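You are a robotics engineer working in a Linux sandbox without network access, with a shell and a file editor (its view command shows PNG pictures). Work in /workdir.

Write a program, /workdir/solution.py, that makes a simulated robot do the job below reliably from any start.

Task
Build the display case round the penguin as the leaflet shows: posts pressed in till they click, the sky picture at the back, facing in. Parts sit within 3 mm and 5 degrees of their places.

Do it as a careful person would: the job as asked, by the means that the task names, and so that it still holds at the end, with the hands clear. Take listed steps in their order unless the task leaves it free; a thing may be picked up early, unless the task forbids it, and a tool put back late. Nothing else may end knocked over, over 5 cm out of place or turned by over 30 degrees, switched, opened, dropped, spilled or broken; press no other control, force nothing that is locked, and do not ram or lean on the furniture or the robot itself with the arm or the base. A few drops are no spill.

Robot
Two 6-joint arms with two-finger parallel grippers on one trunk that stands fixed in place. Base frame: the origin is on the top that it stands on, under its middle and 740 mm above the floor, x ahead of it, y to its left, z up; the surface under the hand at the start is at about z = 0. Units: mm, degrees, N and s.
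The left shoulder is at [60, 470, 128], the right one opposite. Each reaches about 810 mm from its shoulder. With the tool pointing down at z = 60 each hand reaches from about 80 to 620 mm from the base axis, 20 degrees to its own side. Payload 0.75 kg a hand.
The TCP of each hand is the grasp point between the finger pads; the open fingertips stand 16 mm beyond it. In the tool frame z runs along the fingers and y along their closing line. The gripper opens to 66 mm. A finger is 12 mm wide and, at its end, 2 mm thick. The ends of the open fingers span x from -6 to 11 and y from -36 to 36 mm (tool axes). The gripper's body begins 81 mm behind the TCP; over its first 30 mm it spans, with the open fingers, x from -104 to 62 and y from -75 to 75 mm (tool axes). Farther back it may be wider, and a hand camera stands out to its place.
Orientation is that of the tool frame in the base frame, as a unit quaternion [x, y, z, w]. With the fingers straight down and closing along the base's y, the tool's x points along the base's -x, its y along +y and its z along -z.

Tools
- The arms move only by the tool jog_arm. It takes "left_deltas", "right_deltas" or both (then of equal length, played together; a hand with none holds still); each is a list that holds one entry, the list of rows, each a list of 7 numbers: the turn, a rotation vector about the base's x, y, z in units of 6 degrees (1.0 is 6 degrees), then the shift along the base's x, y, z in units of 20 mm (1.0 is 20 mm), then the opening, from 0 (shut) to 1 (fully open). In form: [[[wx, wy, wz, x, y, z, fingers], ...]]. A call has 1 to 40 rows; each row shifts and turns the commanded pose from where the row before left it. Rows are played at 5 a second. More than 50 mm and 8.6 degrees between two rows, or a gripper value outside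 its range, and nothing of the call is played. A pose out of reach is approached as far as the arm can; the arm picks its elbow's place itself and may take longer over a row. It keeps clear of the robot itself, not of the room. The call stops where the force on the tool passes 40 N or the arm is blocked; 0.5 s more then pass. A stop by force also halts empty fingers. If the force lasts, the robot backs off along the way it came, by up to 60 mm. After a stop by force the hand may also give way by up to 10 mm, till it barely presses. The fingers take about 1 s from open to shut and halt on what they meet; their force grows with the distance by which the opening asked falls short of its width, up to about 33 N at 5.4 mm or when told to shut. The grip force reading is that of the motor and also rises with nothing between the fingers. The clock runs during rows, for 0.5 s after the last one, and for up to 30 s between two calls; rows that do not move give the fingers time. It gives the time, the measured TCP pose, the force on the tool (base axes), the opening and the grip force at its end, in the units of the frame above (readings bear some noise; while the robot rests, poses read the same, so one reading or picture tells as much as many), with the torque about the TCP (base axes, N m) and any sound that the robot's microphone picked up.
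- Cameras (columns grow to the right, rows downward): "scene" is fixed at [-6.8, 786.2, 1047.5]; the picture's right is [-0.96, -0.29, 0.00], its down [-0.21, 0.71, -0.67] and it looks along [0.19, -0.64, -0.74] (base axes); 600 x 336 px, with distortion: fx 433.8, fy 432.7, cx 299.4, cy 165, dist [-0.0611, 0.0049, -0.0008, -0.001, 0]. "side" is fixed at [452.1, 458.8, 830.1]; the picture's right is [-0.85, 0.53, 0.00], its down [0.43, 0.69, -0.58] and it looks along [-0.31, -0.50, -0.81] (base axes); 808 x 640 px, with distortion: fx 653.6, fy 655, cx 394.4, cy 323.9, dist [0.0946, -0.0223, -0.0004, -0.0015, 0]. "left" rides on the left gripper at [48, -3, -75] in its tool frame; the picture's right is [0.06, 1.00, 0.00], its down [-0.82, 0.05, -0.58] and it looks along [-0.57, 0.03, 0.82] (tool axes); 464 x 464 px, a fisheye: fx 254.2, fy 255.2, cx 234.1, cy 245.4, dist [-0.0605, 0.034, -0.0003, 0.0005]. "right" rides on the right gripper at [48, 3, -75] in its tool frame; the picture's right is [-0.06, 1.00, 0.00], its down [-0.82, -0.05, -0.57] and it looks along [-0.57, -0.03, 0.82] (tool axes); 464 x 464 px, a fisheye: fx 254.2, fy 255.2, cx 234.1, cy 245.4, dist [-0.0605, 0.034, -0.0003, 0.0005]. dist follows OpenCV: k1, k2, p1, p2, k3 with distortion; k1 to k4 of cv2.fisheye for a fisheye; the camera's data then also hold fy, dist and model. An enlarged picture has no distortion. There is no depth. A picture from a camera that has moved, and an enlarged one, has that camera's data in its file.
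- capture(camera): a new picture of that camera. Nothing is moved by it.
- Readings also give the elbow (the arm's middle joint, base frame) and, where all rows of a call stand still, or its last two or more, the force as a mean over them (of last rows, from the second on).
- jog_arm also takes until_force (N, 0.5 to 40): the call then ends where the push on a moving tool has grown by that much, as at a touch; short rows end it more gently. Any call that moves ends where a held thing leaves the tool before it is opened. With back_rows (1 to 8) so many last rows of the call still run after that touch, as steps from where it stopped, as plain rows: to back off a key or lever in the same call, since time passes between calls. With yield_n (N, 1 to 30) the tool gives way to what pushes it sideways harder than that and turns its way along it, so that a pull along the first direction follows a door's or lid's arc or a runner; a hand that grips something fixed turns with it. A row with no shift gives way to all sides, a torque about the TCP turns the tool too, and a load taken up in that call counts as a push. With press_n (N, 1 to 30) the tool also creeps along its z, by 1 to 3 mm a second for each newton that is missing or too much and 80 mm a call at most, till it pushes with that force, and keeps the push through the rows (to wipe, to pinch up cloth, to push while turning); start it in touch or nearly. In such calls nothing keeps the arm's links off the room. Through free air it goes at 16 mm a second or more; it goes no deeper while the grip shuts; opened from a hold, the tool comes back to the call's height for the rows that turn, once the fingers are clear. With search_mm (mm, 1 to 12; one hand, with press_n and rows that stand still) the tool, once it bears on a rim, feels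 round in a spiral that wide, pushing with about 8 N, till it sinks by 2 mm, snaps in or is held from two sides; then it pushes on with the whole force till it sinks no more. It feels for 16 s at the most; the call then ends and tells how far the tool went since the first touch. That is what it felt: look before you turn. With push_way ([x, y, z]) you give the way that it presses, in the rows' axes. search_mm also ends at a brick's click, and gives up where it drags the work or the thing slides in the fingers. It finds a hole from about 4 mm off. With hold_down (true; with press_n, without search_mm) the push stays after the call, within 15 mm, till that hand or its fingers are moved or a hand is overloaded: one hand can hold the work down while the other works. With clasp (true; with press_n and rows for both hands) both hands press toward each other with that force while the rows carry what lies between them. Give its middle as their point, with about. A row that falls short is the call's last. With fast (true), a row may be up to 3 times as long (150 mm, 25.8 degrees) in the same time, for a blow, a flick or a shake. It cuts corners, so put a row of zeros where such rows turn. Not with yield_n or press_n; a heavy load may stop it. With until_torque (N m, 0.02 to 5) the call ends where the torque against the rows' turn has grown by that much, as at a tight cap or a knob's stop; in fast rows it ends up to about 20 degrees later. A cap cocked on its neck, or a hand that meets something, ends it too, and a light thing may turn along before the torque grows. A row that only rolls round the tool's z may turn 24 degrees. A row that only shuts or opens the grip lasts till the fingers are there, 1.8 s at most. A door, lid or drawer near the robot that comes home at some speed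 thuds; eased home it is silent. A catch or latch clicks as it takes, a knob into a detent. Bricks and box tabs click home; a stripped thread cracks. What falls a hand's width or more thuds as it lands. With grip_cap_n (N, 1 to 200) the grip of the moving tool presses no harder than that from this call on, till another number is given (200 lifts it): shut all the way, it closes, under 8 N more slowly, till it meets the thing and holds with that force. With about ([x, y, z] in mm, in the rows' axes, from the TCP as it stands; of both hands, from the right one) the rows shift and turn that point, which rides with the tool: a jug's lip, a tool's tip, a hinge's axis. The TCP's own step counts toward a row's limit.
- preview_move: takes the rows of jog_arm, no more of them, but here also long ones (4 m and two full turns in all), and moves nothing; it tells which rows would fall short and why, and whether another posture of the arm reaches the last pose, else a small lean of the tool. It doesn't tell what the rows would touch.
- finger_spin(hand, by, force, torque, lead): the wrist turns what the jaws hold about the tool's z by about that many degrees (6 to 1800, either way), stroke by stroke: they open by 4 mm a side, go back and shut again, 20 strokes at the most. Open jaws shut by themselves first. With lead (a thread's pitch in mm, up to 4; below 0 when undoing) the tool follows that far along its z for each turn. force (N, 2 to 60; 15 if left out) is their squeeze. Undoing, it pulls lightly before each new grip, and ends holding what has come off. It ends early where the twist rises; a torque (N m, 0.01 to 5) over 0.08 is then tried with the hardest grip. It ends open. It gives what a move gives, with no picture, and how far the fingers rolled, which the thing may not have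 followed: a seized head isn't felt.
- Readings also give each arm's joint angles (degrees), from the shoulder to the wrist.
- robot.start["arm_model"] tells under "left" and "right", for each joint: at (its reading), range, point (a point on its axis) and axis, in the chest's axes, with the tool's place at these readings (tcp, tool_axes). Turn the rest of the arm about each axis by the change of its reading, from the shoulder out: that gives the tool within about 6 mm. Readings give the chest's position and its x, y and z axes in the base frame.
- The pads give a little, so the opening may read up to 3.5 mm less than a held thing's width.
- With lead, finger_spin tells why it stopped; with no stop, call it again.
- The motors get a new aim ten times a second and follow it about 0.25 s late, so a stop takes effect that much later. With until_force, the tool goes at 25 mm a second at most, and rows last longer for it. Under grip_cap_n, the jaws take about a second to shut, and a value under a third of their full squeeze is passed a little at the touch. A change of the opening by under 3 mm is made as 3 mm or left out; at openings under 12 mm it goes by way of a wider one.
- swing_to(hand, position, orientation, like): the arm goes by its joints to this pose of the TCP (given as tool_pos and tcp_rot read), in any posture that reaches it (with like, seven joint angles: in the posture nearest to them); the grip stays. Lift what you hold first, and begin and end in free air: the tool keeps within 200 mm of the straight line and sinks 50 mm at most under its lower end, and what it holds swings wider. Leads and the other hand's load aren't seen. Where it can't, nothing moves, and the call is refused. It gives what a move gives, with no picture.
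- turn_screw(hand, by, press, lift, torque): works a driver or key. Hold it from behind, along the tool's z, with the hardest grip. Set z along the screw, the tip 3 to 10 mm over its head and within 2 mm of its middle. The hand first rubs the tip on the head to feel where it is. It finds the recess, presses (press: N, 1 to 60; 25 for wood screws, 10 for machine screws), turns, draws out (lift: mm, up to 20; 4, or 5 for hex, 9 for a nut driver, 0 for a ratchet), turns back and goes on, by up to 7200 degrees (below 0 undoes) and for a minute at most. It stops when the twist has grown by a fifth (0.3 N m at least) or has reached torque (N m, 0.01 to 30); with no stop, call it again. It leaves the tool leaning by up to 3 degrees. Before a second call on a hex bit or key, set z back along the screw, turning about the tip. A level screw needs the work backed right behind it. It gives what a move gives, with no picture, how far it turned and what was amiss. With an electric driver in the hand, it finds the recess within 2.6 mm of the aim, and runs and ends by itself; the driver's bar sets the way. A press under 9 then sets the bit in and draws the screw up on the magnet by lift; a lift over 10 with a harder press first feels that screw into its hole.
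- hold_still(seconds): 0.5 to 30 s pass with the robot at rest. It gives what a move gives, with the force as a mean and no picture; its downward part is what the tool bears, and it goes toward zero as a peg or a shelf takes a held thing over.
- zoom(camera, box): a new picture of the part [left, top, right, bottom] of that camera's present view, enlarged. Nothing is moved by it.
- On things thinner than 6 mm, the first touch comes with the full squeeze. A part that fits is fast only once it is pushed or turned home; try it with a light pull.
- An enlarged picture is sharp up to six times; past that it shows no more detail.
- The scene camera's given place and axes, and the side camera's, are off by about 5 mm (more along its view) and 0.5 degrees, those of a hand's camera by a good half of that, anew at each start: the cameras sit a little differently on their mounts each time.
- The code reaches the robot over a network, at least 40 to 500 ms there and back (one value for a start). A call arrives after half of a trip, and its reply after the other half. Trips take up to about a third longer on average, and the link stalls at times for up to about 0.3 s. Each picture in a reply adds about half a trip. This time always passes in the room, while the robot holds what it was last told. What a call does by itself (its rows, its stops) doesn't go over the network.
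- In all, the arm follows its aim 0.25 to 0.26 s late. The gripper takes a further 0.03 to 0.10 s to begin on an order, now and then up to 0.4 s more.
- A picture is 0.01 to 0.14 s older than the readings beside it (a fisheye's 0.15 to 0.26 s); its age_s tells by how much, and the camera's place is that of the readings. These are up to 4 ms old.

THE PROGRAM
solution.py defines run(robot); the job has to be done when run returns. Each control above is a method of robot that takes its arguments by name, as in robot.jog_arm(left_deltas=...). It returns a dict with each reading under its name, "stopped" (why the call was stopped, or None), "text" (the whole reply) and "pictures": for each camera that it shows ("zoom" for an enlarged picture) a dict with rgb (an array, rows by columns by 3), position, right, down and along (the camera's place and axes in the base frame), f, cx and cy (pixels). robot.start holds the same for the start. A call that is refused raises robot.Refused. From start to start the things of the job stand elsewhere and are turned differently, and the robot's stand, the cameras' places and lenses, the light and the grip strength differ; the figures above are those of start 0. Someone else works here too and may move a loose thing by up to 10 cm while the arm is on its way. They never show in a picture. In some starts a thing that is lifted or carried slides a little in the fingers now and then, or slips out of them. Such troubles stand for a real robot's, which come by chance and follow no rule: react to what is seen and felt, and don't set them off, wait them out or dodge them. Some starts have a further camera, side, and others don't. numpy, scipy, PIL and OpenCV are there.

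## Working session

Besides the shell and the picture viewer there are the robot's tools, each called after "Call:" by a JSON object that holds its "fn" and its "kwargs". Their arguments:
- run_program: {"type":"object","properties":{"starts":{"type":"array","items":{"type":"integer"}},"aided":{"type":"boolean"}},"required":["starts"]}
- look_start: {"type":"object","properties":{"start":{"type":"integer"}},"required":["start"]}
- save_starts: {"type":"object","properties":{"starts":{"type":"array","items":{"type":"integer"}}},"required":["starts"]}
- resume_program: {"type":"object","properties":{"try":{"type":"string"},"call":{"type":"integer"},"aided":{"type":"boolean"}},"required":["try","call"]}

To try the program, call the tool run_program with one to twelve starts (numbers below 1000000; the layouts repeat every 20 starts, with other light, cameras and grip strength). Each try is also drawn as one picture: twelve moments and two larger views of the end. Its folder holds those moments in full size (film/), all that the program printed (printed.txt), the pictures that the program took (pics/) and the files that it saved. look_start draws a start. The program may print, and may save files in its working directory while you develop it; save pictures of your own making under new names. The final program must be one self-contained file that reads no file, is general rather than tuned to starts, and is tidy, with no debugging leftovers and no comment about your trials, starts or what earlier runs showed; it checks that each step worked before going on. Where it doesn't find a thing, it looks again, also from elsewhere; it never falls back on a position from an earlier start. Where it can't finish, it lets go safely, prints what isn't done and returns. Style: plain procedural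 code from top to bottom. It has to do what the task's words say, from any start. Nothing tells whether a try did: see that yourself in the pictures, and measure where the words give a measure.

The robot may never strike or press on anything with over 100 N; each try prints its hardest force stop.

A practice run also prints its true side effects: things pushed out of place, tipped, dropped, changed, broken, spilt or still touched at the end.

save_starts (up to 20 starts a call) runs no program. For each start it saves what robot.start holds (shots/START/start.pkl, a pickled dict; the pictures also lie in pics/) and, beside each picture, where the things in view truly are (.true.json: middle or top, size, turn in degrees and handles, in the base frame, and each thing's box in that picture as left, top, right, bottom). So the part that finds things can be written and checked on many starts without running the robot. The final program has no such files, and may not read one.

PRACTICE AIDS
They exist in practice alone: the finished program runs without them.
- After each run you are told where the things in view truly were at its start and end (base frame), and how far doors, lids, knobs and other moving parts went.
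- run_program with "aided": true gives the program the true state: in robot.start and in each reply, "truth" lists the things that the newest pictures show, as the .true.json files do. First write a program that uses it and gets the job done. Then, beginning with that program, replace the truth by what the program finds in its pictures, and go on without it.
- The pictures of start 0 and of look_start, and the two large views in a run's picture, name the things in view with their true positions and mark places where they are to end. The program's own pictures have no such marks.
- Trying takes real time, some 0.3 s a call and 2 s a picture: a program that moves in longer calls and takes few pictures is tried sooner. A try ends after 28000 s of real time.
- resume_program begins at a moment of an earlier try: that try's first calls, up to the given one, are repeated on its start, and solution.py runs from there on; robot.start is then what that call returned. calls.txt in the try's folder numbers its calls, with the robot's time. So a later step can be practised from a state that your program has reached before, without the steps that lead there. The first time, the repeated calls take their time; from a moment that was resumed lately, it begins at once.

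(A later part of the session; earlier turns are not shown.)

```bash
cd /workdir/src; cat a_base.py
```

```text
"""Builds the display case round the penguin: four posts, the sky pane, three clear panes, the lid.

The joint readings are too coarse for fits this close, so the hands' cameras steer. The work board's
grid tells each hand where it is, and while one hand holds a part, the other watches from the side.
"""
from contextlib import suppress
from itertools import product
from types import SimpleNamespace

import cv2
import numpy as np
from scipy.ndimage import gaussian_filter1d
from scipy.spatial.transform import Rotation

# The kit, in mm, in the work board's frame: origin on the table under the plinth's middle,
# x toward the case's back, z up. A box is (x0, y0, z0, x1, y1, z1).
BOARD = (-130, -340, 0, 170, 340, 9)
PLINTH = (-66, -66, 9, 66, 66, 31)
PENGUIN = (-28, -32, 31, 26, 32, 98)
POST_RACK = (60, 103, 9, 100, 312, 25)
RACKED_POSTS = [(80, y) for y in (290, 235, 180, 125)]
RACKED_PANES = [(x, -215) for x in (95, 35, -25, -85)]
RAILS = [(x - 12, y - 45, 9, x + 12, y + 45, 31) for x, y in RACKED_PANES]
CROSS_BARS = [(-85, y - 6, 9, 95, y + 6, 13) for y in (-249, -181)]
SOCKETS = [(52, -52), (-52, -52), (-52, 52), (52, 52)]
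SET_POSTS = [(x - 8, y - 8, 31, x + 8, y + 8, 141) for x, y in SOCKETS]
TINT = np.array([0.526, 0.623, 0.579])


class Trouble(Exception):
    """A step did not work."""


# ---------------------------------------------------------------- frames

def frame(at=(0, 0, 0), turn=(0, 0, 0)):
    """A 4 x 4 pose from a place and a rotation vector in radians."""
    pose = np.eye(4)
    pose[:3, :3] = cv2.Rodrigues(np.array(turn, float))[0]
    pose[:3, 3] = at
    return pose


def shift(x=0, y=0, z=0):
    return frame((x, y, z))


def spin(x=0, y=0, z=0):
    return frame(turn=np.radians([x, y, z]))


def inverse(pose):
    back = np.eye(4)
    back[:3, :3] = pose[:3, :3].T
    back[:3, 3] = -pose[:3, :3].T @ pose[:3, 3]
    return back


def apply(pose, points):
    return np.asarray(points, float) @ pose[:3, :3].T + pose[:3, 3]


def gap(goal, pose):
    """The turn (radians) and the shift that take pose to goal."""
    turn = Rotation.from_matrix(goal[:3, :3] @ pose[:3, :3].T).as_rotvec()
    return np.r_[turn, goal[:3, 3] - pose[:3, 3]]


def aim(at, heading, tilt):
    """A tool pose whose fingers lean by tilt from straight down toward the heading."""
    return shift(*at) @ spin(z=heading) @ spin(y=180 - tilt)


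def yaw_of(pose):
    return np.degrees(np.arctan2(pose[1, 0], pose[0, 0]))


# ---------------------------------------------------------------- pictures

def project(view, points):
    """Pixels of points given in the camera's axes."""
    if view.dist is None:
        scale = 1 / np.maximum(points[..., 2], 1e-3)
    else:
        radius = np.hypot(points[..., 0], points[..., 1]) + 1e-9
        angle = np.arctan2(radius, points[..., 2])
        scale = angle * np.polyval([*view.dist[::-1], 1], angle ** 2) / radius
    return points[..., :2] * scale[..., None] * view.focal + view.centre


def pixels_of(view, points):
    return project(view, apply(inverse(view.pose), points))


def make_view(picture):
    pose = shift(*picture["position"])
    axes = np.c_[picture["right"], picture["down"], picture["along"]]
    pose[:3, :3] = Rotation.from_matrix(axes).as_matrix()
    return SimpleNamespace(
        image=np.asarray(picture["rgb"], np.float32), pose=pose, given=pose,
        focal=np.array([picture["f"], picture.get("fy", picture["f"])]),
        centre=np.array([picture["cx"], picture["cy"]]) - 0.5,
        dist=picture["dist"] if picture.get("model") == "fisheye" else None)


def sample(image, pixels):
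    rows = pixels.reshape(len(pixels), -1, 2).astype(np.float32)
    parts = [cv2.remap(image, rows[i:i + 30000], None, cv2.INTER_LINEAR)
             for i in range(0, len(rows), 30000)]
    return np.concatenate(parts).reshape(pixels.shape[:-1] + image.shape[2:])


def smooth(view):
    return cv2.GaussianBlur(view.image, (0, 0), 0.8)


def blueness(rgb):
    return (rgb[..., 2] - rgb[..., 0]) / (rgb[..., 2] + rgb[..., 0] + 10)


# ---------------------------------------------------------------- fitting edge models
# A model is a list of (kind, edges). Each edge piece is three vectors: its middle, half of its
# length, and the way across it from the thing to its surroundings.

def edge(start, end, outward, step):
    start, end = np.array(start, float), np.array(end, float)
    count = max(1, round(np.linalg.norm(end - start) / step))
    middles = start + (np.arange(count)[:, None] + 0.5) / count * (end - start)
    return np.stack(np.broadcast_arrays(middles, (end - start) * 0.4 / count, np.array(outward, float)), 1)


def rim(x0, y0, x1, y1, z, step):
    return np.concatenate([edge((x0, y0, z), (x1, y0, z), (0, -1, 0), step),
                           edge((x0, y1, z), (x1, y1, z), (0, 1, 0), step),
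                           edge((x0, y0, z), (x0, y1, z), (-1, 0, 0), step),
                           edge((x1, y0, z), (x1, y1, z), (1, 0, 0), step)])


def outline(box, eye, step, radius=0.0):
    """The edges that bound a box with rounded edges as seen from eye."""
    corners = np.array(box, float).reshape(2, 3)
    pieces = [np.zeros((0, 3, 3))]
    for along in range(3):
        i, j = (along + 1) % 3, (along + 2) % 3
        for side_i, side_j in ((-1, -1), (-1, 1), (1, -1), (1, 1)):
            start = corners[0].copy()
            start[i], start[j] = corners[int(side_i > 0), i], corners[int(side_j > 0), j]
            sight = eye - start
            if (sight[i] * side_i > 0) == (sight[j] * side_j > 0):
                continue
            outward = np.zeros(3)
            outward[i], outward[j] = side_i * abs(sight[j]), side_j * abs(sight[i])
            outward /= np.linalg.norm(outward)
            start[[i, j]] -= radius * np.array([side_i, side_j])
            start += radius * outward
            end = start.copy()
            end[along] = corners[1, along]
            pieces.append(edge(start, end, outward, step))
    return np.concatenate(pieces)


def hidden(points, eye, boxes, margin=0.0):
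    """Which points have one of the boxes between them and the eye."""
    boxes = np.array(boxes, float)
    sight = eye - points
    sight = np.where(np.abs(sight) < 1e-6, 1e-6, sight)
    low = (boxes[:, None, :3] - margin - points) / sight
    high = (boxes[:, None, 3:] + margin - points) / sight
    enter, leave = np.minimum(low, high).max(2), np.maximum(low, high).min(2)
    return ((leave > np.maximum(enter, 0)) & (enter < 1)).any(0)


def match(view, pose, kind, edges, reach):
    """Looks across each edge piece for its like in the picture, up to reach mm away.

    Gives the pieces' places, how their pixels move with them, the offsets found in pixels
    (nan for none), the pixels per mm and which pieces could have been seen.
    """
    to_camera = inverse(view.pose) @ pose
    points = apply(to_camera, edges[:, 0])
    pixels = project(view, points)
    inside = ((points[:, 2] > 0.3 * np.linalg.norm(points, axis=1)) & (pixels > 3).all(1)
              & (pixels < np.array(view.image.shape[1::-1]) - 4).all(1))
    if not inside.any():
        return None
    edges, points, pixels = edges[inside], points[inside], pixels[inside]
    slope = np.stack([project(view, points + 0.01 * axis) - pixels for axis in to_camera[:3, :3].T], 2) * 100
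    along = np.einsum("nij,nj->ni", slope, edges[:, 1])
    across = along[:, ::-1] * [-1, 1] / (np.linalg.norm(along, axis=1)[:, None] + 1e-9)
    scale = np.einsum("ni,nij,nj->n", across, slope, edges[:, 2])
    across, scale = across * np.sign(scale)[:, None], np.abs(scale)
    pitch = scale * reach / 12 if kind == "grid" else np.maximum(scale * reach / 12, 0.25)
    steps = np.arange(-16.0, 17)
    probes = (pixels[:, None, None] + (pitch[:, None] * steps)[:, :, None, None] * across[:, None, None]
              + np.linspace(-1, 1, 7)[:, None] * along[:, None, None])
    profile = sample(view.image, probes).mean(2)
    level = profile.mean((1, 2))[:, None] + 10
    lit = cv2.erode(profile.max(2), np.ones((1, 9))) > (40 if kind in ("grid", "on blue") else -1)
    seen = lit[:, 16]
    if kind == "grid":
        seen = seen & (blueness(profile)[:, 6:-6].min(1) > 0.03) & (scale > 0.55)
        bend = gaussian_filter1d(profile[..., :2].mean(2), 2.2, axis=1, order=2, mode="nearest")
        strength, need = -12 * bend / level * seen[:, None], 0.008
    else:
        rise = 5 * gaussian_filter1d(profile, 2, axis=1, order=1, mode="nearest") / level[..., None]
        untinted = gaussian_filter1d(profile - (profile @ TINT)[..., None] * TINT, 2, axis=1, mode="nearest")
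        untinted /= np.linalg.norm(untinted, axis=2, keepdims=True) + 2
        strength, need = {"on blue": (rise[..., 2] - rise[..., 0], 0.06),
                          "tinted": ((rise * untinted).sum(2) + 0.25 * np.abs(rise @ TINT), 3 / level),
                          "walnut": (rise[..., 2], 0.1),
                          "brass": (-rise[..., 1], 0.15),
                          "dark": (rise.mean(2), 0.06),
                          "any": (np.linalg.norm(rise, axis=2), 5 / level)}[kind]
    before, here, after = strength[:, :-2], strength[:, 1:-1], strength[:, 2:]
    peak = (here > before) & (here >= after) & (here > need) & lit[:, 1:-1]
    best = np.where(peak, here * np.exp(-0.5 * (steps[1:-1] / 9) ** 2), 0).argmax(1)
    before, here, after = (part[np.arange(len(best)), best] for part in (before, here, after))
    offset = (steps[best + 1] + 0.5 * (before - after) / (before - 2 * here + after - 1e-12)) * pitch
    offset[~peak.any(1)] = np.nan
    response = np.einsum("ni,nij->nj", across, slope) @ pose[:3, :3].T
    return apply(pose, edges[:, 0]), response, offset, scale, seen, np.c_[pixels, across]


def fit(pose, views, model, pivot, spread, reaches):
    """Moves a model from pose till its edges lie on those in the views.

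    spread tells how far it may move, in its own axes: three turns about the pivot in degrees and
    three shifts in mm. The result tells for edges and grid lines how many were found in place
    and what share that is.
    """
    prior, axes = pose, np.kron(np.eye(2), pose[:3, :3])
    firmness = axes @ np.diag((np.repeat([np.degrees(1), 1], 3) / spread) ** 2) @ axes.T
    for reach in reaches:
        found = [(kind, match(view, pose, kind, edges, min(reach, 4.5) if kind == "grid" else reach), view)
                 for view in views for kind, edges in model(apply(inverse(pose), view.pose[:3, 3]), reach)]
        found = [entry for entry in found if entry[1] is not None]
        if not found:
            return SimpleNamespace(pose=pose, edges=0, edge_share=0, lines=0, line_share=0)
        points, response, offset, scale, seen = (np.concatenate([entry[1][k] for entry in found]) for k in range(5))
        grid = np.concatenate([np.full(len(entry[1][0]), entry[0] == "grid") for entry in found])
        hit = ~np.isnan(offset)
        jacobian = np.c_[np.cross(points - pivot, response), response][hit]
        noise = np.hypot(np.where(grid, 0.2, 0.45), np.where(grid, 0.12, 0.15) * scale)[hit]
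        moved = gap(pose @ inverse(prior) @ shift(*pivot), shift(*pivot))
        step = np.zeros(6)
        for slack in (0.5, 0.3, 0.18, 0.1, 0.06, 0.06):
            width = np.hypot(noise, slack * reach * scale[hit])
            weight = (1 + ((offset[hit] - jacobian @ step) / width / 2) ** 2) ** -2 / width ** 2
            normal = jacobian.T @ (jacobian * weight[:, None]) + firmness
            step = np.linalg.solve(normal, jacobian.T @ (weight * offset[hit]) - firmness @ moved)
        pose = frame(pivot + step[3:], step[:3]) @ shift(*-np.asarray(pivot)) @ pose
    good = hit.copy()
    good[hit] = np.abs(offset[hit] - jacobian @ step) < 2.5 * noise
    return SimpleNamespace(
        pose=pose,
        found=found,  # debug
        edges=(good & ~grid).sum(), edge_share=(good & ~grid).sum() / max(1, (seen & ~grid).sum()),
        lines=(good & grid).sum(), line_share=(good & grid).sum() / max(1, (seen & grid).sum()))


def change_of(view, before):
    """How much each pixel differs, from 0 to 1, between two pictures taken from one place.
    Colour counts for more than brightness, which exposure and shadows change."""
    ratio = np.log((smooth(view) + 20) / (smooth(before) + 20))
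    ratio -= np.median(ratio[before.image.mean(2) > 70], axis=0)
    brightness = ratio.mean(2, keepdims=True)
    return np.tanh(np.linalg.norm(ratio - 0.85 * brightness, axis=2) ** 2 / 0.06 ** 2)


def aligned(before, view):
    """An earlier picture from nearly the same place, warped to lie on the view."""
    now, then = (smooth(each)[..., 0] for each in (view, before))
    flow = cv2.calcOpticalFlowFarneback(now, then, None, 0.5, 3, 41, 3, 7, 1.5, 0)
    return SimpleNamespace(image=sample(before.image, flow + np.indices(now.shape).T))


def likeness(view, points):
    """How much each pixel has the colour that these points show, from 0 to 1."""
    ratio = np.log(smooth(view) + 20)
    ratio -= np.median(sample(ratio, pixels_of(view, points)), axis=0)
    brightness = ratio.mean(2, keepdims=True)
    return np.exp(-np.linalg.norm(ratio - 0.9 * brightness, axis=2) ** 2 / 0.14 ** 2)


def blot(mark, view, boxes):
    """Gives a middling value to the pixels of a mark that show these boxes."""
    for box in np.reshape(boxes, (-1, 2, 3)):
        corners = pixels_of(view, list(product(*box.T)))
        cv2.fillConvexPoly(mark, cv2.convexHull(corners.astype(np.int32)), 0.3)
    return mark


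def find_slid(pose, tool, model, marked, asides):
    """Where a held part has slid and swung to in the fingers, and how clearly it shows there,
    from 0 to 1.

    marked pairs views with images that are 1 where the part may be and 0 elsewhere. asides are
    the shifts to try across the fingers.
    """
    ahead = np.cross(tool[:3, 1], (0, 0, 1))
    shifts = np.array([along * ahead + aside * tool[:3, 1] + (0, 0, up)
                       for along in range(-8, 9) for aside in asides for up in range(-26, 9)])
    outlines = [model(apply(inverse(pose), view.pose[:3, 3]), 0)[0][1] for view, _ in marked]
    guesses = []
    for swing in range(-14, 15):
        swung = tool @ spin(y=swing) @ inverse(tool) @ pose
        scores = -0.002 * (np.linalg.norm(shifts, axis=1) + abs(swing))
        for (view, mark), edges in zip(marked, outlines):
            level = edges[:, 1, 2] == 0
            weights = 0.25 / np.where(level, level.sum(), (~level).sum())
            for way in (-3, -1.2, 1.2, 3):
                points = apply(swung, edges[:, 0] + way * edges[:, 2]) + shifts[:, None]
                scores -= np.sign(way) * sample(mark, pixels_of(view, points)) @ weights
        guesses.append((shift(*shifts[scores.argmax()]) @ swung, scores.max() / len(marked)))
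    return max(guesses, key=lambda guess: guess[1])


# ---------------------------------------------------------------- the board and the fingers

GRID = np.concatenate([edge((x, -330, 9), (x, 330, 9), (1, 0, 0), 10) for x in range(-120, 161, 10)]
                      + [edge((-120, y, 9), (160, y, 9), (0, 1, 0), 10) for y in range(-330, 331, 10)])
GRID[:, 1] *= 0.75
FINGER = [((9.6, -1.6, 13.9), (11.7, 15.3, -9.5), (0.7, 0, 0.7)),
          ((-3.5, 0.25, 14), (-20.7, 5.1, -34.5), (0, -1, 0)),
          ((6, 0, 16.4), (-1, 0, 16.4), (0, -1, 0))]


def plinth_edges(eye):
    """The plinth's outline in the case's frame, but for the foot of a side that is barely in sight."""
    edges = outline(PLINTH, eye, 8, 0.6)
    beyond = ((eye - edges[:, 0]) * np.sign(edges[:, 0]) * (np.abs(edges[:, 1]) < 0.1))[:, :2].sum(1)
    edges = edges[(edges[:, 0, 2] > 11) | (beyond > 0.35 * eye[2])]
    return edges[~hidden(edges[:, 0] + 1.5 * edges[:, 2], eye, [PLINTH, PENGUIN])]


def board_model(case):
    """The board's rim, racks and grid lines, with the plinth standing at case."""
    wood = [POST_RACK, *RAILS]

    def model(eye, reach):
        case_eye = apply(inverse(case), eye)

        def in_sight(edges, offset, margin):
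            points = edges[:, 0] + offset * edges[:, 2]
            return edges[~(hidden(points, eye, wood + CROSS_BARS, margin)
                           | hidden(apply(inverse(case), points), case_eye, [PLINTH, PENGUIN], margin))]

        plinth = plinth_edges(case_eye) @ case[:3, :3].T
        plinth[:, 0] += case[:3, 3]
        edges = np.concatenate([rim(*BOARD[:2], *BOARD[3:], 8) * [[1], [1], [-1]]]
                               + [outline(box, eye, 8, 0.6) for box in wood])
        return [("on blue", in_sight(edges, 1.5, 0)),
                ("grid", in_sight(GRID, 0, 2)) if reach < 5 else ("walnut", in_sight(plinth, 1.5, 0))]

    return model


def board_guesses(view, edges, span, count):
    """The likeliest poses of the board, judged by where the picture is blue and where not."""
    blue = np.clip((blueness(view.image) - 0.04) / 0.08, -1, 1) * (view.image.max(2) > 50)
    blue = cv2.GaussianBlur(blue.astype(np.float32), (0, 0), 1)
    eye = view.pose[:3, 3]
    points = np.concatenate([edges[:, 0] + way * edges[:, 2] for way in (-9, -4, 4, 9)])
    weights = np.repeat([-1, -1, 1, 1], len(edges)) / np.linalg.norm(points - eye, axis=1)
    steps = np.linspace(-span, span, 2 * round(span / 6) + 1)
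    shifts = np.stack(np.meshgrid(steps, steps, [-10, 0, 10]), -1).reshape(-1, 3)
    guesses = []
    for yaw in (-8, -4, 0, 4, 8):
        turned = shift(*eye) @ spin(z=yaw) @ shift(*-eye)
        scores = np.concatenate([sample(blue, pixels_of(view, apply(turned, points) + part[:, None])) @ weights
                                 for part in np.array_split(shifts, len(shifts) // 500 + 1)])
        for _ in range(2):
            best = shifts[scores.argmax()]
            guesses.append((scores.max(), shift(*best) @ turned))
            scores[np.linalg.norm((shifts - best)[:, :2], axis=1) < 14] = -np.inf
    return [pose for _, pose in sorted(guesses, key=lambda guess: -guess[0])[:count]]


def board_found(view, model, result):
    """Whether the grid and the edges fit, and the edges better than they would one square further on.
    Less proof will do where the board was expected, and no grid where the edges leave no doubt."""
    eye = apply(inverse(result.pose), view.pose[:3, 3])
    expected = np.abs(eye - view.pose[:3, 3])[:2] < 4
    need, leads = 0.75 if expected.all() else 1, np.where(expected, 0, 5)
    if min(result.lines / 100, result.line_share / 0.25, result.edges / 40, result.edge_share / 0.4) < need:
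        if result.edges < 90 or result.edge_share < 0.75:
            return False
        leads = (10, 10)
    parts = model(eye, 10)
    for axis, lead in zip(np.eye(3), leads):
        counts = []
        for step in (0, 10, -10):
            found = [match(view, result.pose @ shift(*axis * step), kind, edges[np.abs(edges[:, 1] @ axis) < 1], 3)
                     for kind, edges in parts]
            counts.append(sum(((np.abs(each[2]) < 0.7 + each[3]) & (each[3] > 0.4)).sum() for each in found if each))
        if counts[0] - max(counts[1:]) < lead:
            return False
    return True


def find_board(view, case, span):
    """Where the board is in the frame that the view's pose is given in; None if it isn't seen.
    Unless it is found just where expected, the best of several fits counts."""
    def moved(result):
        return np.linalg.norm(apply(result.pose, eye) - eye)

    def merit(result):
        return result.edges * result.edge_share * (result.line_share + 0.1) * (1 - 0.005 * min(moved(result), 20))

    eye, model, spread = view.pose[:3, 3], board_model(case), (4, 4, 4, 10, 10, 10)
    near = fit(np.eye(4), [view], model, eye, spread, (7, 5, 4, 2))
    if span == 0 and moved(near) < 5 and board_found(view, model, near):
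        return near
    edges = np.concatenate([edges for _, edges in model(eye, 10)])[::2]
    guesses = [np.eye(4), *board_guesses(view, edges, max(span, 42), 4)]
    results = [fit(guess, [view], model, eye, spread, (20, 14, 8, 5, 4, 3, 2)) for guess in guesses]
    result = max(near, *results, key=merit)
    return result if board_found(view, model, result) else None


def finger_model(width):
    """The outline of the finger ends in the tool's frame."""
    pieces = []
    for side in (1, -1):
        mirror = np.array([1, side, 1])
        for start, end, outward in FINGER:
            pieces.append(edge((np.array(start) + [0, width / 2, 0]) * mirror,
                               (np.array(end) + [0, width / 2, 0]) * mirror, outward * mirror, 3))
    edges = np.concatenate(pieces)
    return lambda eye, reach: [("dark", edges)]
```

```bash
cd /workdir/src; cat b_arm.py f_job.py x17.py; cat ../dev/sp; cat ../dev/t134.py
```

```text
# ---------------------------------------------------------------- the arms
# A hand's true pose in the board's frame is its joint readings, corrected by what its camera
# last saw, run through the arm's model. Moves place the held part, or the TCP of an empty hand.
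# A hand's origin is the pose that its part was taken from, and None while it is empty.

JOINTS = [0, 1, 3, 4, 5, 6]
DOWN = (0, 0, -1)
EMPTY = 0.7
FRICTION = np.radians([0.17, 0.75, 0.4, 0.2, 0.25, 0.18])
STIFFNESS = 1000 * np.array([100, 190, 300, 50, 100, 15])


def forward(hand, angles):
    """The tool's pose at these joint angles, and how it moves with each of them."""
    chain, axes, points = np.eye(4), [], []
    for axis, point, turn in zip(hand.axes, hand.points, angles - hand.zero):
        axes.append(chain[:3, :3] @ axis)
        points.append(apply(chain, point))
        chain = chain @ frame(point, axis * turn) @ shift(*-point)
    tool = chain @ hand.tool
    return tool, np.c_[axes, np.cross(axes, tool[:3, 3] - points)].T


def backward(hand, pose):
    """The joint angles, near the present ones, that put the tool at this pose."""
    angles = hand.angles.copy()
    for _ in range(40):
        tool, jacobian = forward(hand, angles)
        step = np.linalg.solve(jacobian, gap(pose, tool))
        angles += step * min(1, 0.3 / (np.abs(step).max() + 1e-12))
        if np.abs(step).max() < 1e-6:
            return angles
    raise Trouble(f"a place is out of the {hand.name} hand's reach")


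def read_pose(reply, name):
    pose = shift(*reply[name + "_tool_pos"])
    pose[:3, :3] = Rotation.from_quat(reply[name + "_tcp_rot"]).as_matrix()
    return pose


def listen(hand, reply):
    hand.kit.clicked |= "snap" in str(reply.get("heard"))


def take_readings(hand, reply):
    hand.angles = np.radians(reply[hand.name + "_joint angles"])[JOINTS]
    hand.angles = backward(hand, read_pose(reply, hand.name))
    hand.width = reply[hand.name + "_gripper_width"]
    hand.force = np.array(reply[hand.name + "_wrist_force"])
    listen(hand, reply)
    record(hand, reply)


def make_hand(robot, name, kit):
    start = robot.start
    model, chest = start["arm_model"][name], np.array(start["chest position"])
    tool = shift(*(model["tcp"] + chest))
    tool[:3, :3] = Rotation.from_matrix(np.transpose(model["tool_axes"])).as_matrix()
    axes = np.array(model["axis"])[JOINTS]
    hand = SimpleNamespace(
        robot=robot, name=name, side=1 if name == "left" else -1, kit=kit,
        tool=tool, zero=np.radians(model["at"])[JOINTS],
        axes=axes / np.linalg.norm(axes, axis=1)[:, None], points=np.array(model["point"])[JOINTS] + chest,
        mount=inverse(read_pose(start, name)) @ make_view(start["pictures"][name]).given,
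        shoulder=np.array(model["point"][1]) + chest, board=shift(300), error=np.zeros(6), sag=np.zeros(6),
        opening=1.0, hold=np.eye(4), held=np.eye(4), origin=None)
    take_readings(hand, start)
    hand.command = hand.angles.copy()
    return hand


def tool_of(hand):
    return inverse(hand.board) @ forward(hand, hand.angles + hand.error)[0]


def pose_of(hand):
    return tool_of(hand) @ hand.held


def angles_for(hand, pose):
    return backward(hand, hand.board @ pose @ inverse(hand.held)) - hand.error


def stretch(hand, tool):
    """How far the wrist is from the shoulder with the tool at this pose."""
    return np.linalg.norm(apply(hand.board @ tool, (0, 0, -200)) - hand.shoulder)


def within_reach(hand, pose):
    """The pose, swung about the TCP as far as the arm's length demands."""
    tool = pose @ inverse(hand.held)
    axis = np.cross(hand.shoulder - apply(hand.board, tool[:3, 3]), DOWN)
    swings = [frame(tool[:3, 3], angle * axis / np.linalg.norm(axis)) @ shift(*-tool[:3, 3])
              for angle in np.radians(range(0, 46, 3))]
    return min(swings, key=lambda swing: max(stretch(hand, swing @ tool), 570)) @ pose


def play(hand, rows):
    """Plays rows of (turn in radians, shift in mm); tells whether nothing stopped them."""
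    rows = [[*map(float, np.degrees(row[:3]) / 6), *map(float, row[3:] / 20), hand.opening] for row in rows]
    reply = hand.robot.jog_arm(**{hand.name + "_deltas": [rows]})
    take_readings(hand, reply)
    if reply["stopped"]:
        take_readings(hand, hand.robot.hold_still(seconds=1))
        hand.command = hand.angles + hand.sag
    if hand.origin is not None and hand.width < EMPTY:
        release(hand, 40)
        raise Trouble(f"a part has slipped out of the {hand.name} hand")
    return not reply["stopped"]


def drive(hand, command, speed=60, rest=0):
    """Takes the motors' aim to these joint angles along a straight line; tells whether it got there."""
    way = gap(forward(hand, command)[0], forward(hand, hand.command)[0])
    span = max(np.linalg.norm(way[3:]), 250 * np.linalg.norm(way[:3]))
    count = max(2, int(np.ceil(5 * span / speed)))
    shares = np.ones(count) if count < 5 else np.r_[0.4, 0.8, np.ones(count - 3), 0.7, 0.4, 0.2]
    rows = [way * share / shares.sum() for share in shares] + [np.zeros(6)] * rest
    hand.command = command
    return all(play(hand, rows[first:first + 40]) for first in range(0, len(rows), 40))


def move(hand, goal, speed=150):
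    """Goes through free air in one stroke, allowing for the joints' sag and friction."""
    angles = angles_for(hand, goal)
    push = np.clip(2 * (angles - hand.angles), -FRICTION, FRICTION)
    if not drive(hand, angles + hand.sag + push, speed, rest=1):
        raise Trouble(f"the {hand.name} hand was stopped on its way")
    lag = hand.command - hand.angles
    hand.sag = np.clip(hand.sag + np.clip(lag - hand.sag - push, -FRICTION / 2, FRICTION / 2),
                       lag - FRICTION, lag + FRICTION)


def nudge(hand, by, turn=(0, 0, 0), point=(0, 0, 0)):
    """Shifts the motors' aim and turns it about a point of the held part.

    The shoulder has much friction, so its aim jumps most of that when it has to turn back.
    """
    aimed = inverse(hand.board) @ forward(hand, hand.command + hand.error)[0] @ hand.held
    place = apply(aimed, point)
    command = angles_for(hand, frame(place + by, turn) @ shift(*-place) @ aimed)
    wish = command[1] - hand.command[1]
    if abs(wish) > 0.001:
        slack = np.sign(wish) * (command - hand.angles - hand.sag)[1]
        command[1] += np.sign(wish) * max(0, 0.85 * FRICTION[1] - slack)
    drive(hand, command)
    if hand.force[2] < 3.5:
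        lag = hand.command - hand.angles
        hand.sag = np.clip(hand.sag, lag - FRICTION, lag + FRICTION)


def miss_of(hand, goal, point=(0, 0, 0)):
    """The turn still worth making and the shift that a point of the part lacks to its goal."""
    miss = gap(goal @ shift(*point), pose_of(hand) @ shift(*point))
    return miss[:3] - np.clip(miss[:3], -0.004, 0.004), miss[3:]


def glide(hand, goal, way, stride=2.5, point=(0, 0, 0), limit=6):
    """Creeps along a way to the goal, steering all the while; tells whether it got there.

    Joints that keep turning one way follow small corrections, while joints at rest stick.
    It gives up where the hand is borne up by more than limit newtons, or stays behind its aim.
    """
    way = np.array(way) / np.linalg.norm(way)
    ahead, load = 0, 0
    turn, miss = miss_of(hand, goal, point)
    while miss @ way > 0.6:
        before = miss @ way
        step = min(stride, max(1.2, 0.45 * before))
        aside = 0.5 * (miss - before * way)
        nudge(hand, step * way + aside * min(1, step / (np.linalg.norm(aside) + 1e-9)), 0.5 * turn, point)
        turn, miss = miss_of(hand, goal, point)
        ahead = max(0, ahead + step - (before - miss @ way))
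        load = 0.3 * load + 0.7 * hand.force[2]
        trace("glide", hand, goal, point, ahead)
        if load > limit or ahead > 25:
            return False
    return True


def bear_down(hand, angles, force, point=(0, 0, 0)):
    """Aims the soft joints so that, from these angles, a point of the part pushes straight down."""
    tool, jacobian = forward(hand, angles)
    push = np.array([0, 0, -force])
    lever = tool[:3, :3] @ apply(hand.held, point)
    drive(hand, angles + hand.sag + jacobian.T @ np.r_[np.cross(lever, push), push] / STIFFNESS)


def peck(hand, goal, point, tries):
    """Glides a point of the part down to its goal. While it lands on a rim, it eases off and
    aims at the next of the tries, which are sideways shifts. Tells whether it got there."""
    for x, y in tries:
        if glide(hand, goal @ shift(x, y), DOWN, 1.6, point, 5):
            return True
        say("peck")
        bear_down(hand, hand.angles, 0)
        nudge(hand, (0, 0, 4))
    return False


def grip(hand, width, rows):
    hand.opening = width / 66
    play(hand, [np.zeros(6)] * rows)


def clasp(hand, hold, width):
    """Shuts the fingers on a part of this width; tells whether they hold it. hold is the tool's
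    pose in the part's frame."""
    grip(hand, 0, 4)
    if not max(EMPTY, width - 3.5) < hand.width < width + 1.5:
        grip(hand, width + 24, 4)
        return False
    hand.hold, hand.held, hand.origin = hold, inverse(hold), tool_of(hand) @ inverse(hold)
    return True


def release(hand, width):
    hand.held, hand.origin = np.eye(4), None
    grip(hand, width, 4)


def snapshot(hand):
    reply = hand.robot.capture(camera=hand.name)
    listen(hand, reply)
    view = make_view(reply["pictures"][hand.name])
    view.pose = tool_of(hand) @ hand.mount
    return view


def close_up(hand, view, points):
    """An enlarged picture of these points, taken from where view was."""
    pixels = pixels_of(view, points)
    size = np.array(view.image.shape[1::-1])
    half = min(max(np.ptp(pixels, axis=0).max() / 2 + 8, size.min() / 12), size.min() / 2 - 1)
    middle = np.clip((pixels.min(0) + pixels.max(0)) / 2, half, size - half)
    box = [int(round(side)) for side in (*(middle - half), *(middle + half))]
    enlarged = make_view(hand.robot.zoom(camera=hand.name, box=box)["pictures"]["zoom"])
    enlarged.pose = view.pose @ inverse(view.given) @ enlarged.given
    return enlarged


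def sight_board(hand, spans):
    """A view that shows the board, and the board's fit in it. The board is sought as far afield as
    each of the spans in turn, and the hand rises and draws back after each picture that fails."""
    for span in spans:
        view = snapshot(hand)
        board = find_board(view, hand.kit.case, span)
        if board is not None:
            return view, board
        say("LOST", span)
        note("lost", hand, view)
        move(hand, shift(z=25) @ pose_of(hand), 60)
        move(hand, shift(*-40 * view.pose[:2, 2]) @ pose_of(hand), 60)
    raise Trouble(f"the {hand.name} hand's camera does not see the board")


def look(hand, *details):
    """Takes a picture, and a close-up of each set of points, and learns from the board in them
    where the hand truly is. Gives the views."""
    wide, board = sight_board(hand, (0, 108, 108))
    views, eye = [wide, *(close_up(hand, wide, points) for points in details)], wide.pose[:3, 3]
    if details:
        board = fit(board.pose, views, board_model(hand.kit.case), eye, (1, 1, 1, 3, 3, 3), (2, 1.5))
    for view in views:
        view.pose = inverse(board.pose) @ view.pose
    moved = (eye - wide.pose[:3, 3])[:2]
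    if np.linalg.norm(moved) > 40:
        say("BOARD MOVED", moved)
        for each in hand.kit.hands:
            each.board = each.board @ shift(*moved)
    hand.error = backward(hand, hand.board @ wide.pose @ inverse(hand.mount)) - hand.angles
    for view in views:  # debug
        note("look", hand, view, board)
    return views


def calibrate(hand):
    """Finds how the camera sits beside the fingers and where the board lies."""
    move(hand, aim((0, 160 * hand.side, 240), 0, 0))
    for _ in range(5):
        view = snapshot(hand)
        view.pose = hand.mount
        fingers = fit(np.eye(4), [view], finger_model(hand.width), np.zeros(3), (0.3, 0.3, 0.3, 4, 4, 4),
                      (8, 8, 6, 4, 3, 2, 1.5))
        say("fingers", round(fingers.edge_share, 2))
        if fingers.edge_share >= 0.75:
            break
        move(hand, shift(-15, 25 * hand.side, 10) @ pose_of(hand))
    else:
        raise Trouble(f"the {hand.name} hand's camera does not make out its fingers")
    hand.mount = inverse(fingers.pose) @ hand.mount
    view, board = sight_board(hand, (108, 108, 156, 156))
    note("calibrate", hand, view, board)
    camera = inverse(board.pose) @ view.pose
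    x, y, _ = (hand.board @ view.pose)[:3, 3] - camera[:3, 3]
    hand.board = shift(x, y)
    hand.error = backward(hand, hand.board @ camera @ inverse(hand.mount)) - hand.angles


def park(hand):
    """Rises and goes to the hand's own side. From there an empty hand overlooks the case."""
    spot = np.array([0, 230 * hand.side, 275])
    rise = spot[2] - tool_of(hand)[2, 3]
    if rise > 0:
        move(hand, within_reach(hand, shift(z=rise) @ pose_of(hand)), 80)
    if hand.origin is None:
        grip(hand, 66, 1)
        move(hand, aim(spot, -90 * hand.side, 10))
    else:
        move(hand, shift(*spot - tool_of(hand)[:3, 3]) @ pose_of(hand))


# ---------------------------------------------------------------- the job

def survey(kit):
    """Takes both hands aside and finds the case anew."""
    for hand in kit.hands:
        park(hand)
    for hand in kit.hands:
        if hand.origin is None and find_case(hand):
            break


def persist(kit, step, *arguments):
    """Does a step. If it goes wrong, the hands draw back, look again and take it up anew."""
    for _ in range(3):
        try:
            return step(*arguments)
        except Trouble as trouble:  # debug
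            say("RETRY", trouble)
            survey(kit)  # debug
        except Trouble:
            survey(kit)
    return step(*arguments)


def put_back(hand):
    """Returns the held part to where it was taken from."""
    for aside, height in ((75, 165), (0, 36)):
        move(hand, shift(0, aside * hand.side, height) @ hand.origin)
        with suppress(Trouble):
            look(hand)
    peck(hand, shift(z=1) @ hand.origin, (0, 0, 0), [(0, 0), (1, 1), (-1, 1), (-1, -1), (1, -1)])
    trace("back", hand, hand.origin)
    bear_down(hand, hand.angles, 0)
    release(hand, hand.width + 20)


def build(kit, undone):
    """Builds the case, and strikes each part off the list once it is in place."""
    left, right = kit.hands
    calibrate(left)
    calibrate(right)
    sky = persist(kit, find_sky, right)
    clear = [place for place in RACKED_PANES if place != sky]
    survey(kit)
    for place, (x, y), post in zip(RACKED_POSTS, SOCKETS, SET_POSTS):
        persist(kit, fit_post, left, right, place, shift(x, y, 31))
        kit.posts.append(post)
        undone.pop(0)
    survey(kit)
    kit.overview = persist(kit, overlook, kit)
    note("overview", left, None, None, views=[{**vars(view), "image": view.image.astype(np.uint8)} for view in kit.overview])
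    for place, side in ((sky, "back"), (clear[2], "left"), (clear[0], "right"), (clear[1], "front")):
        watcher = persist(kit, fit_pane, left, right, place, side)
        persist(kit, check_pane, watcher, side)
        undone.pop(0)
    persist(kit, fit_the_lid, left, right)
    persist(kit, check_lid, left, right)
    undone.pop(0)


def run(robot):
    kit = SimpleNamespace(case=np.eye(4), racked={*RACKED_POSTS, *RACKED_PANES}, posts=[], clicked=False, overview=[])
    kit.hands = [make_hand(robot, name, kit) for name in ("left", "right")]
    undone = ["back right post", "front right post", "front left post", "back left post",
              "sky pane", "left pane", "right pane", "front pane", "lid"]
    try:
        build(kit, undone)
        print("The display case is built.")
    except (Trouble, robot.Refused) as trouble:
        say("TROUBLE", trouble)
        print(f"Stopped, since {trouble}. Not done: {', '.join(undone)}.")
    for hand in sorted(kit.hands, key=lambda each: each.origin is not None):
        with suppress(Trouble, robot.Refused):
            park(hand)
            if hand.origin is not None:
                put_back(hand)
                park(hand)


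RNG = np.random.default_rng()
PLAN = dict(done=set())
plain_fit_post, plain_find_fallen = fit_post, find_fallen_post


def fit_post(left, right, place, socket):
    kit = left.kit
    if place not in PLAN["done"]:
        PLAN["done"].add(place)
        kit.racked.remove(place)
        kit.clicked = False
        take_post(left, shift(*place, 9))
        goal = np.array([socket[0, 3], max(socket[1, 3], 0)])
        share = RNG.choice([0, RNG.uniform(0, 0.8)])
        xy = np.array(place) * (1 - share) + goal * share + RNG.uniform(-12, 12, 2)
        lean = RNG.uniform(0, 2 * np.pi)
        spot = shift(*xy, 161 if share else RNG.uniform(60, 161)) @ spin(x=13 * np.cos(lean), y=13 * np.sin(lean))
        move(left, spot)
        say("   !! INJECT", gap(spot, np.eye(4)) * DEG)
        release(left, 40)
        raise Trouble("injected slip")
    return plain_fit_post(left, right, place, socket)


def find_fallen_post(hand):
    post = plain_find_fallen(hand)
    reply = hand.robot.capture(camera="scene")
    things = [t for t in reply.get("truth", []) if "post" in str(t.get("name", t))]
    say("   !! TRUTH", hand.board[:2, 3], [{k: v for k, v in t.items() if k not in ("box", "name")} for t in things])
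    say("   !! FOUND", None if post is None else (apply(post, (0, 0, 66)), post[:3, 2]))
    note("fallen_truth", hand, None, None, things=things, found=post, board=hand.board)
    return post


def build(kit, undone):
    left, right = kit.hands
    calibrate(left)
    calibrate(right)
    survey(kit)
    for place, (x, y), post in zip(RACKED_POSTS, SOCKETS, SET_POSTS):
        for go in range(3):
            try:
                fit_post(left, right, place, shift(x, y, 31))
                say("   !! DONE")
                kit.posts.append(post)
                break
            except Trouble as trouble:
                say("RETRY", trouble)
                survey(kit)
        else:
            say("   !! FAILED")
            raise Trouble("harness ends")
#!/bin/bash
for r in /workdir/runs/$1*; do echo "== ${r##*start}"; grep -E "INJECT|FALLEN|STRAY|RETRY|DONE|FAILED|lying|bed|NOT|LOST|!!|post [01]" $r/say.txt | grep -vE "TRUTH|FOUND|snap|injected" | sed 's/  */ /g; s/\[ /[/' | awk '{$2="";print}' | cut -c1-120; done
s=open('/workdir/dev/t133.py').read().split("if __name__")[0]; exec(s)
import time
ims=[]
for name,vs,g,eye,t in cases(sys.argv[1:]):
    t0=time.time(); r=fit_fallen_post(g,eye,vs); dt=time.time()-t0
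    f=fit(r.pose@shift(z=62)@spin(y=180)@shift(z=-62),vs,fallen_model,g[:3,3],(6,4,1,5,5,5),(5,3,2,1.2))
    tr=[x for x in t['things'] if x['tilt']>5] if t else []
    print(name,f'{r.edges} {r.edge_share:.2f} flip {f.edges} {dt:.1f}s', apply(r.pose,(0,0,65.5))+np.r_[np.round((t['board'][:2,3]+(25,0))/50)*50-(25,0),0] if t else '', 'tilt',round(np.degrees(np.arccos(r.pose[2,2]))), [(x['centre'],x['tilt']) for x in tr])
    for v in vs:
        im=bgr(v); drawbox(im,v,r.pose,(-8,-8,0,8,8,124),(0,0,255)); drawbox(im,v,r.pose,(-2.5,-2.5,124,2.5,2.5,131),(0,255,0))
        im=cv2.resize(im,(300,300)); cv2.putText(im,name,(5,20),0,.6,(0,255,255),2); ims.append(im)
sheet(ims,6)
```

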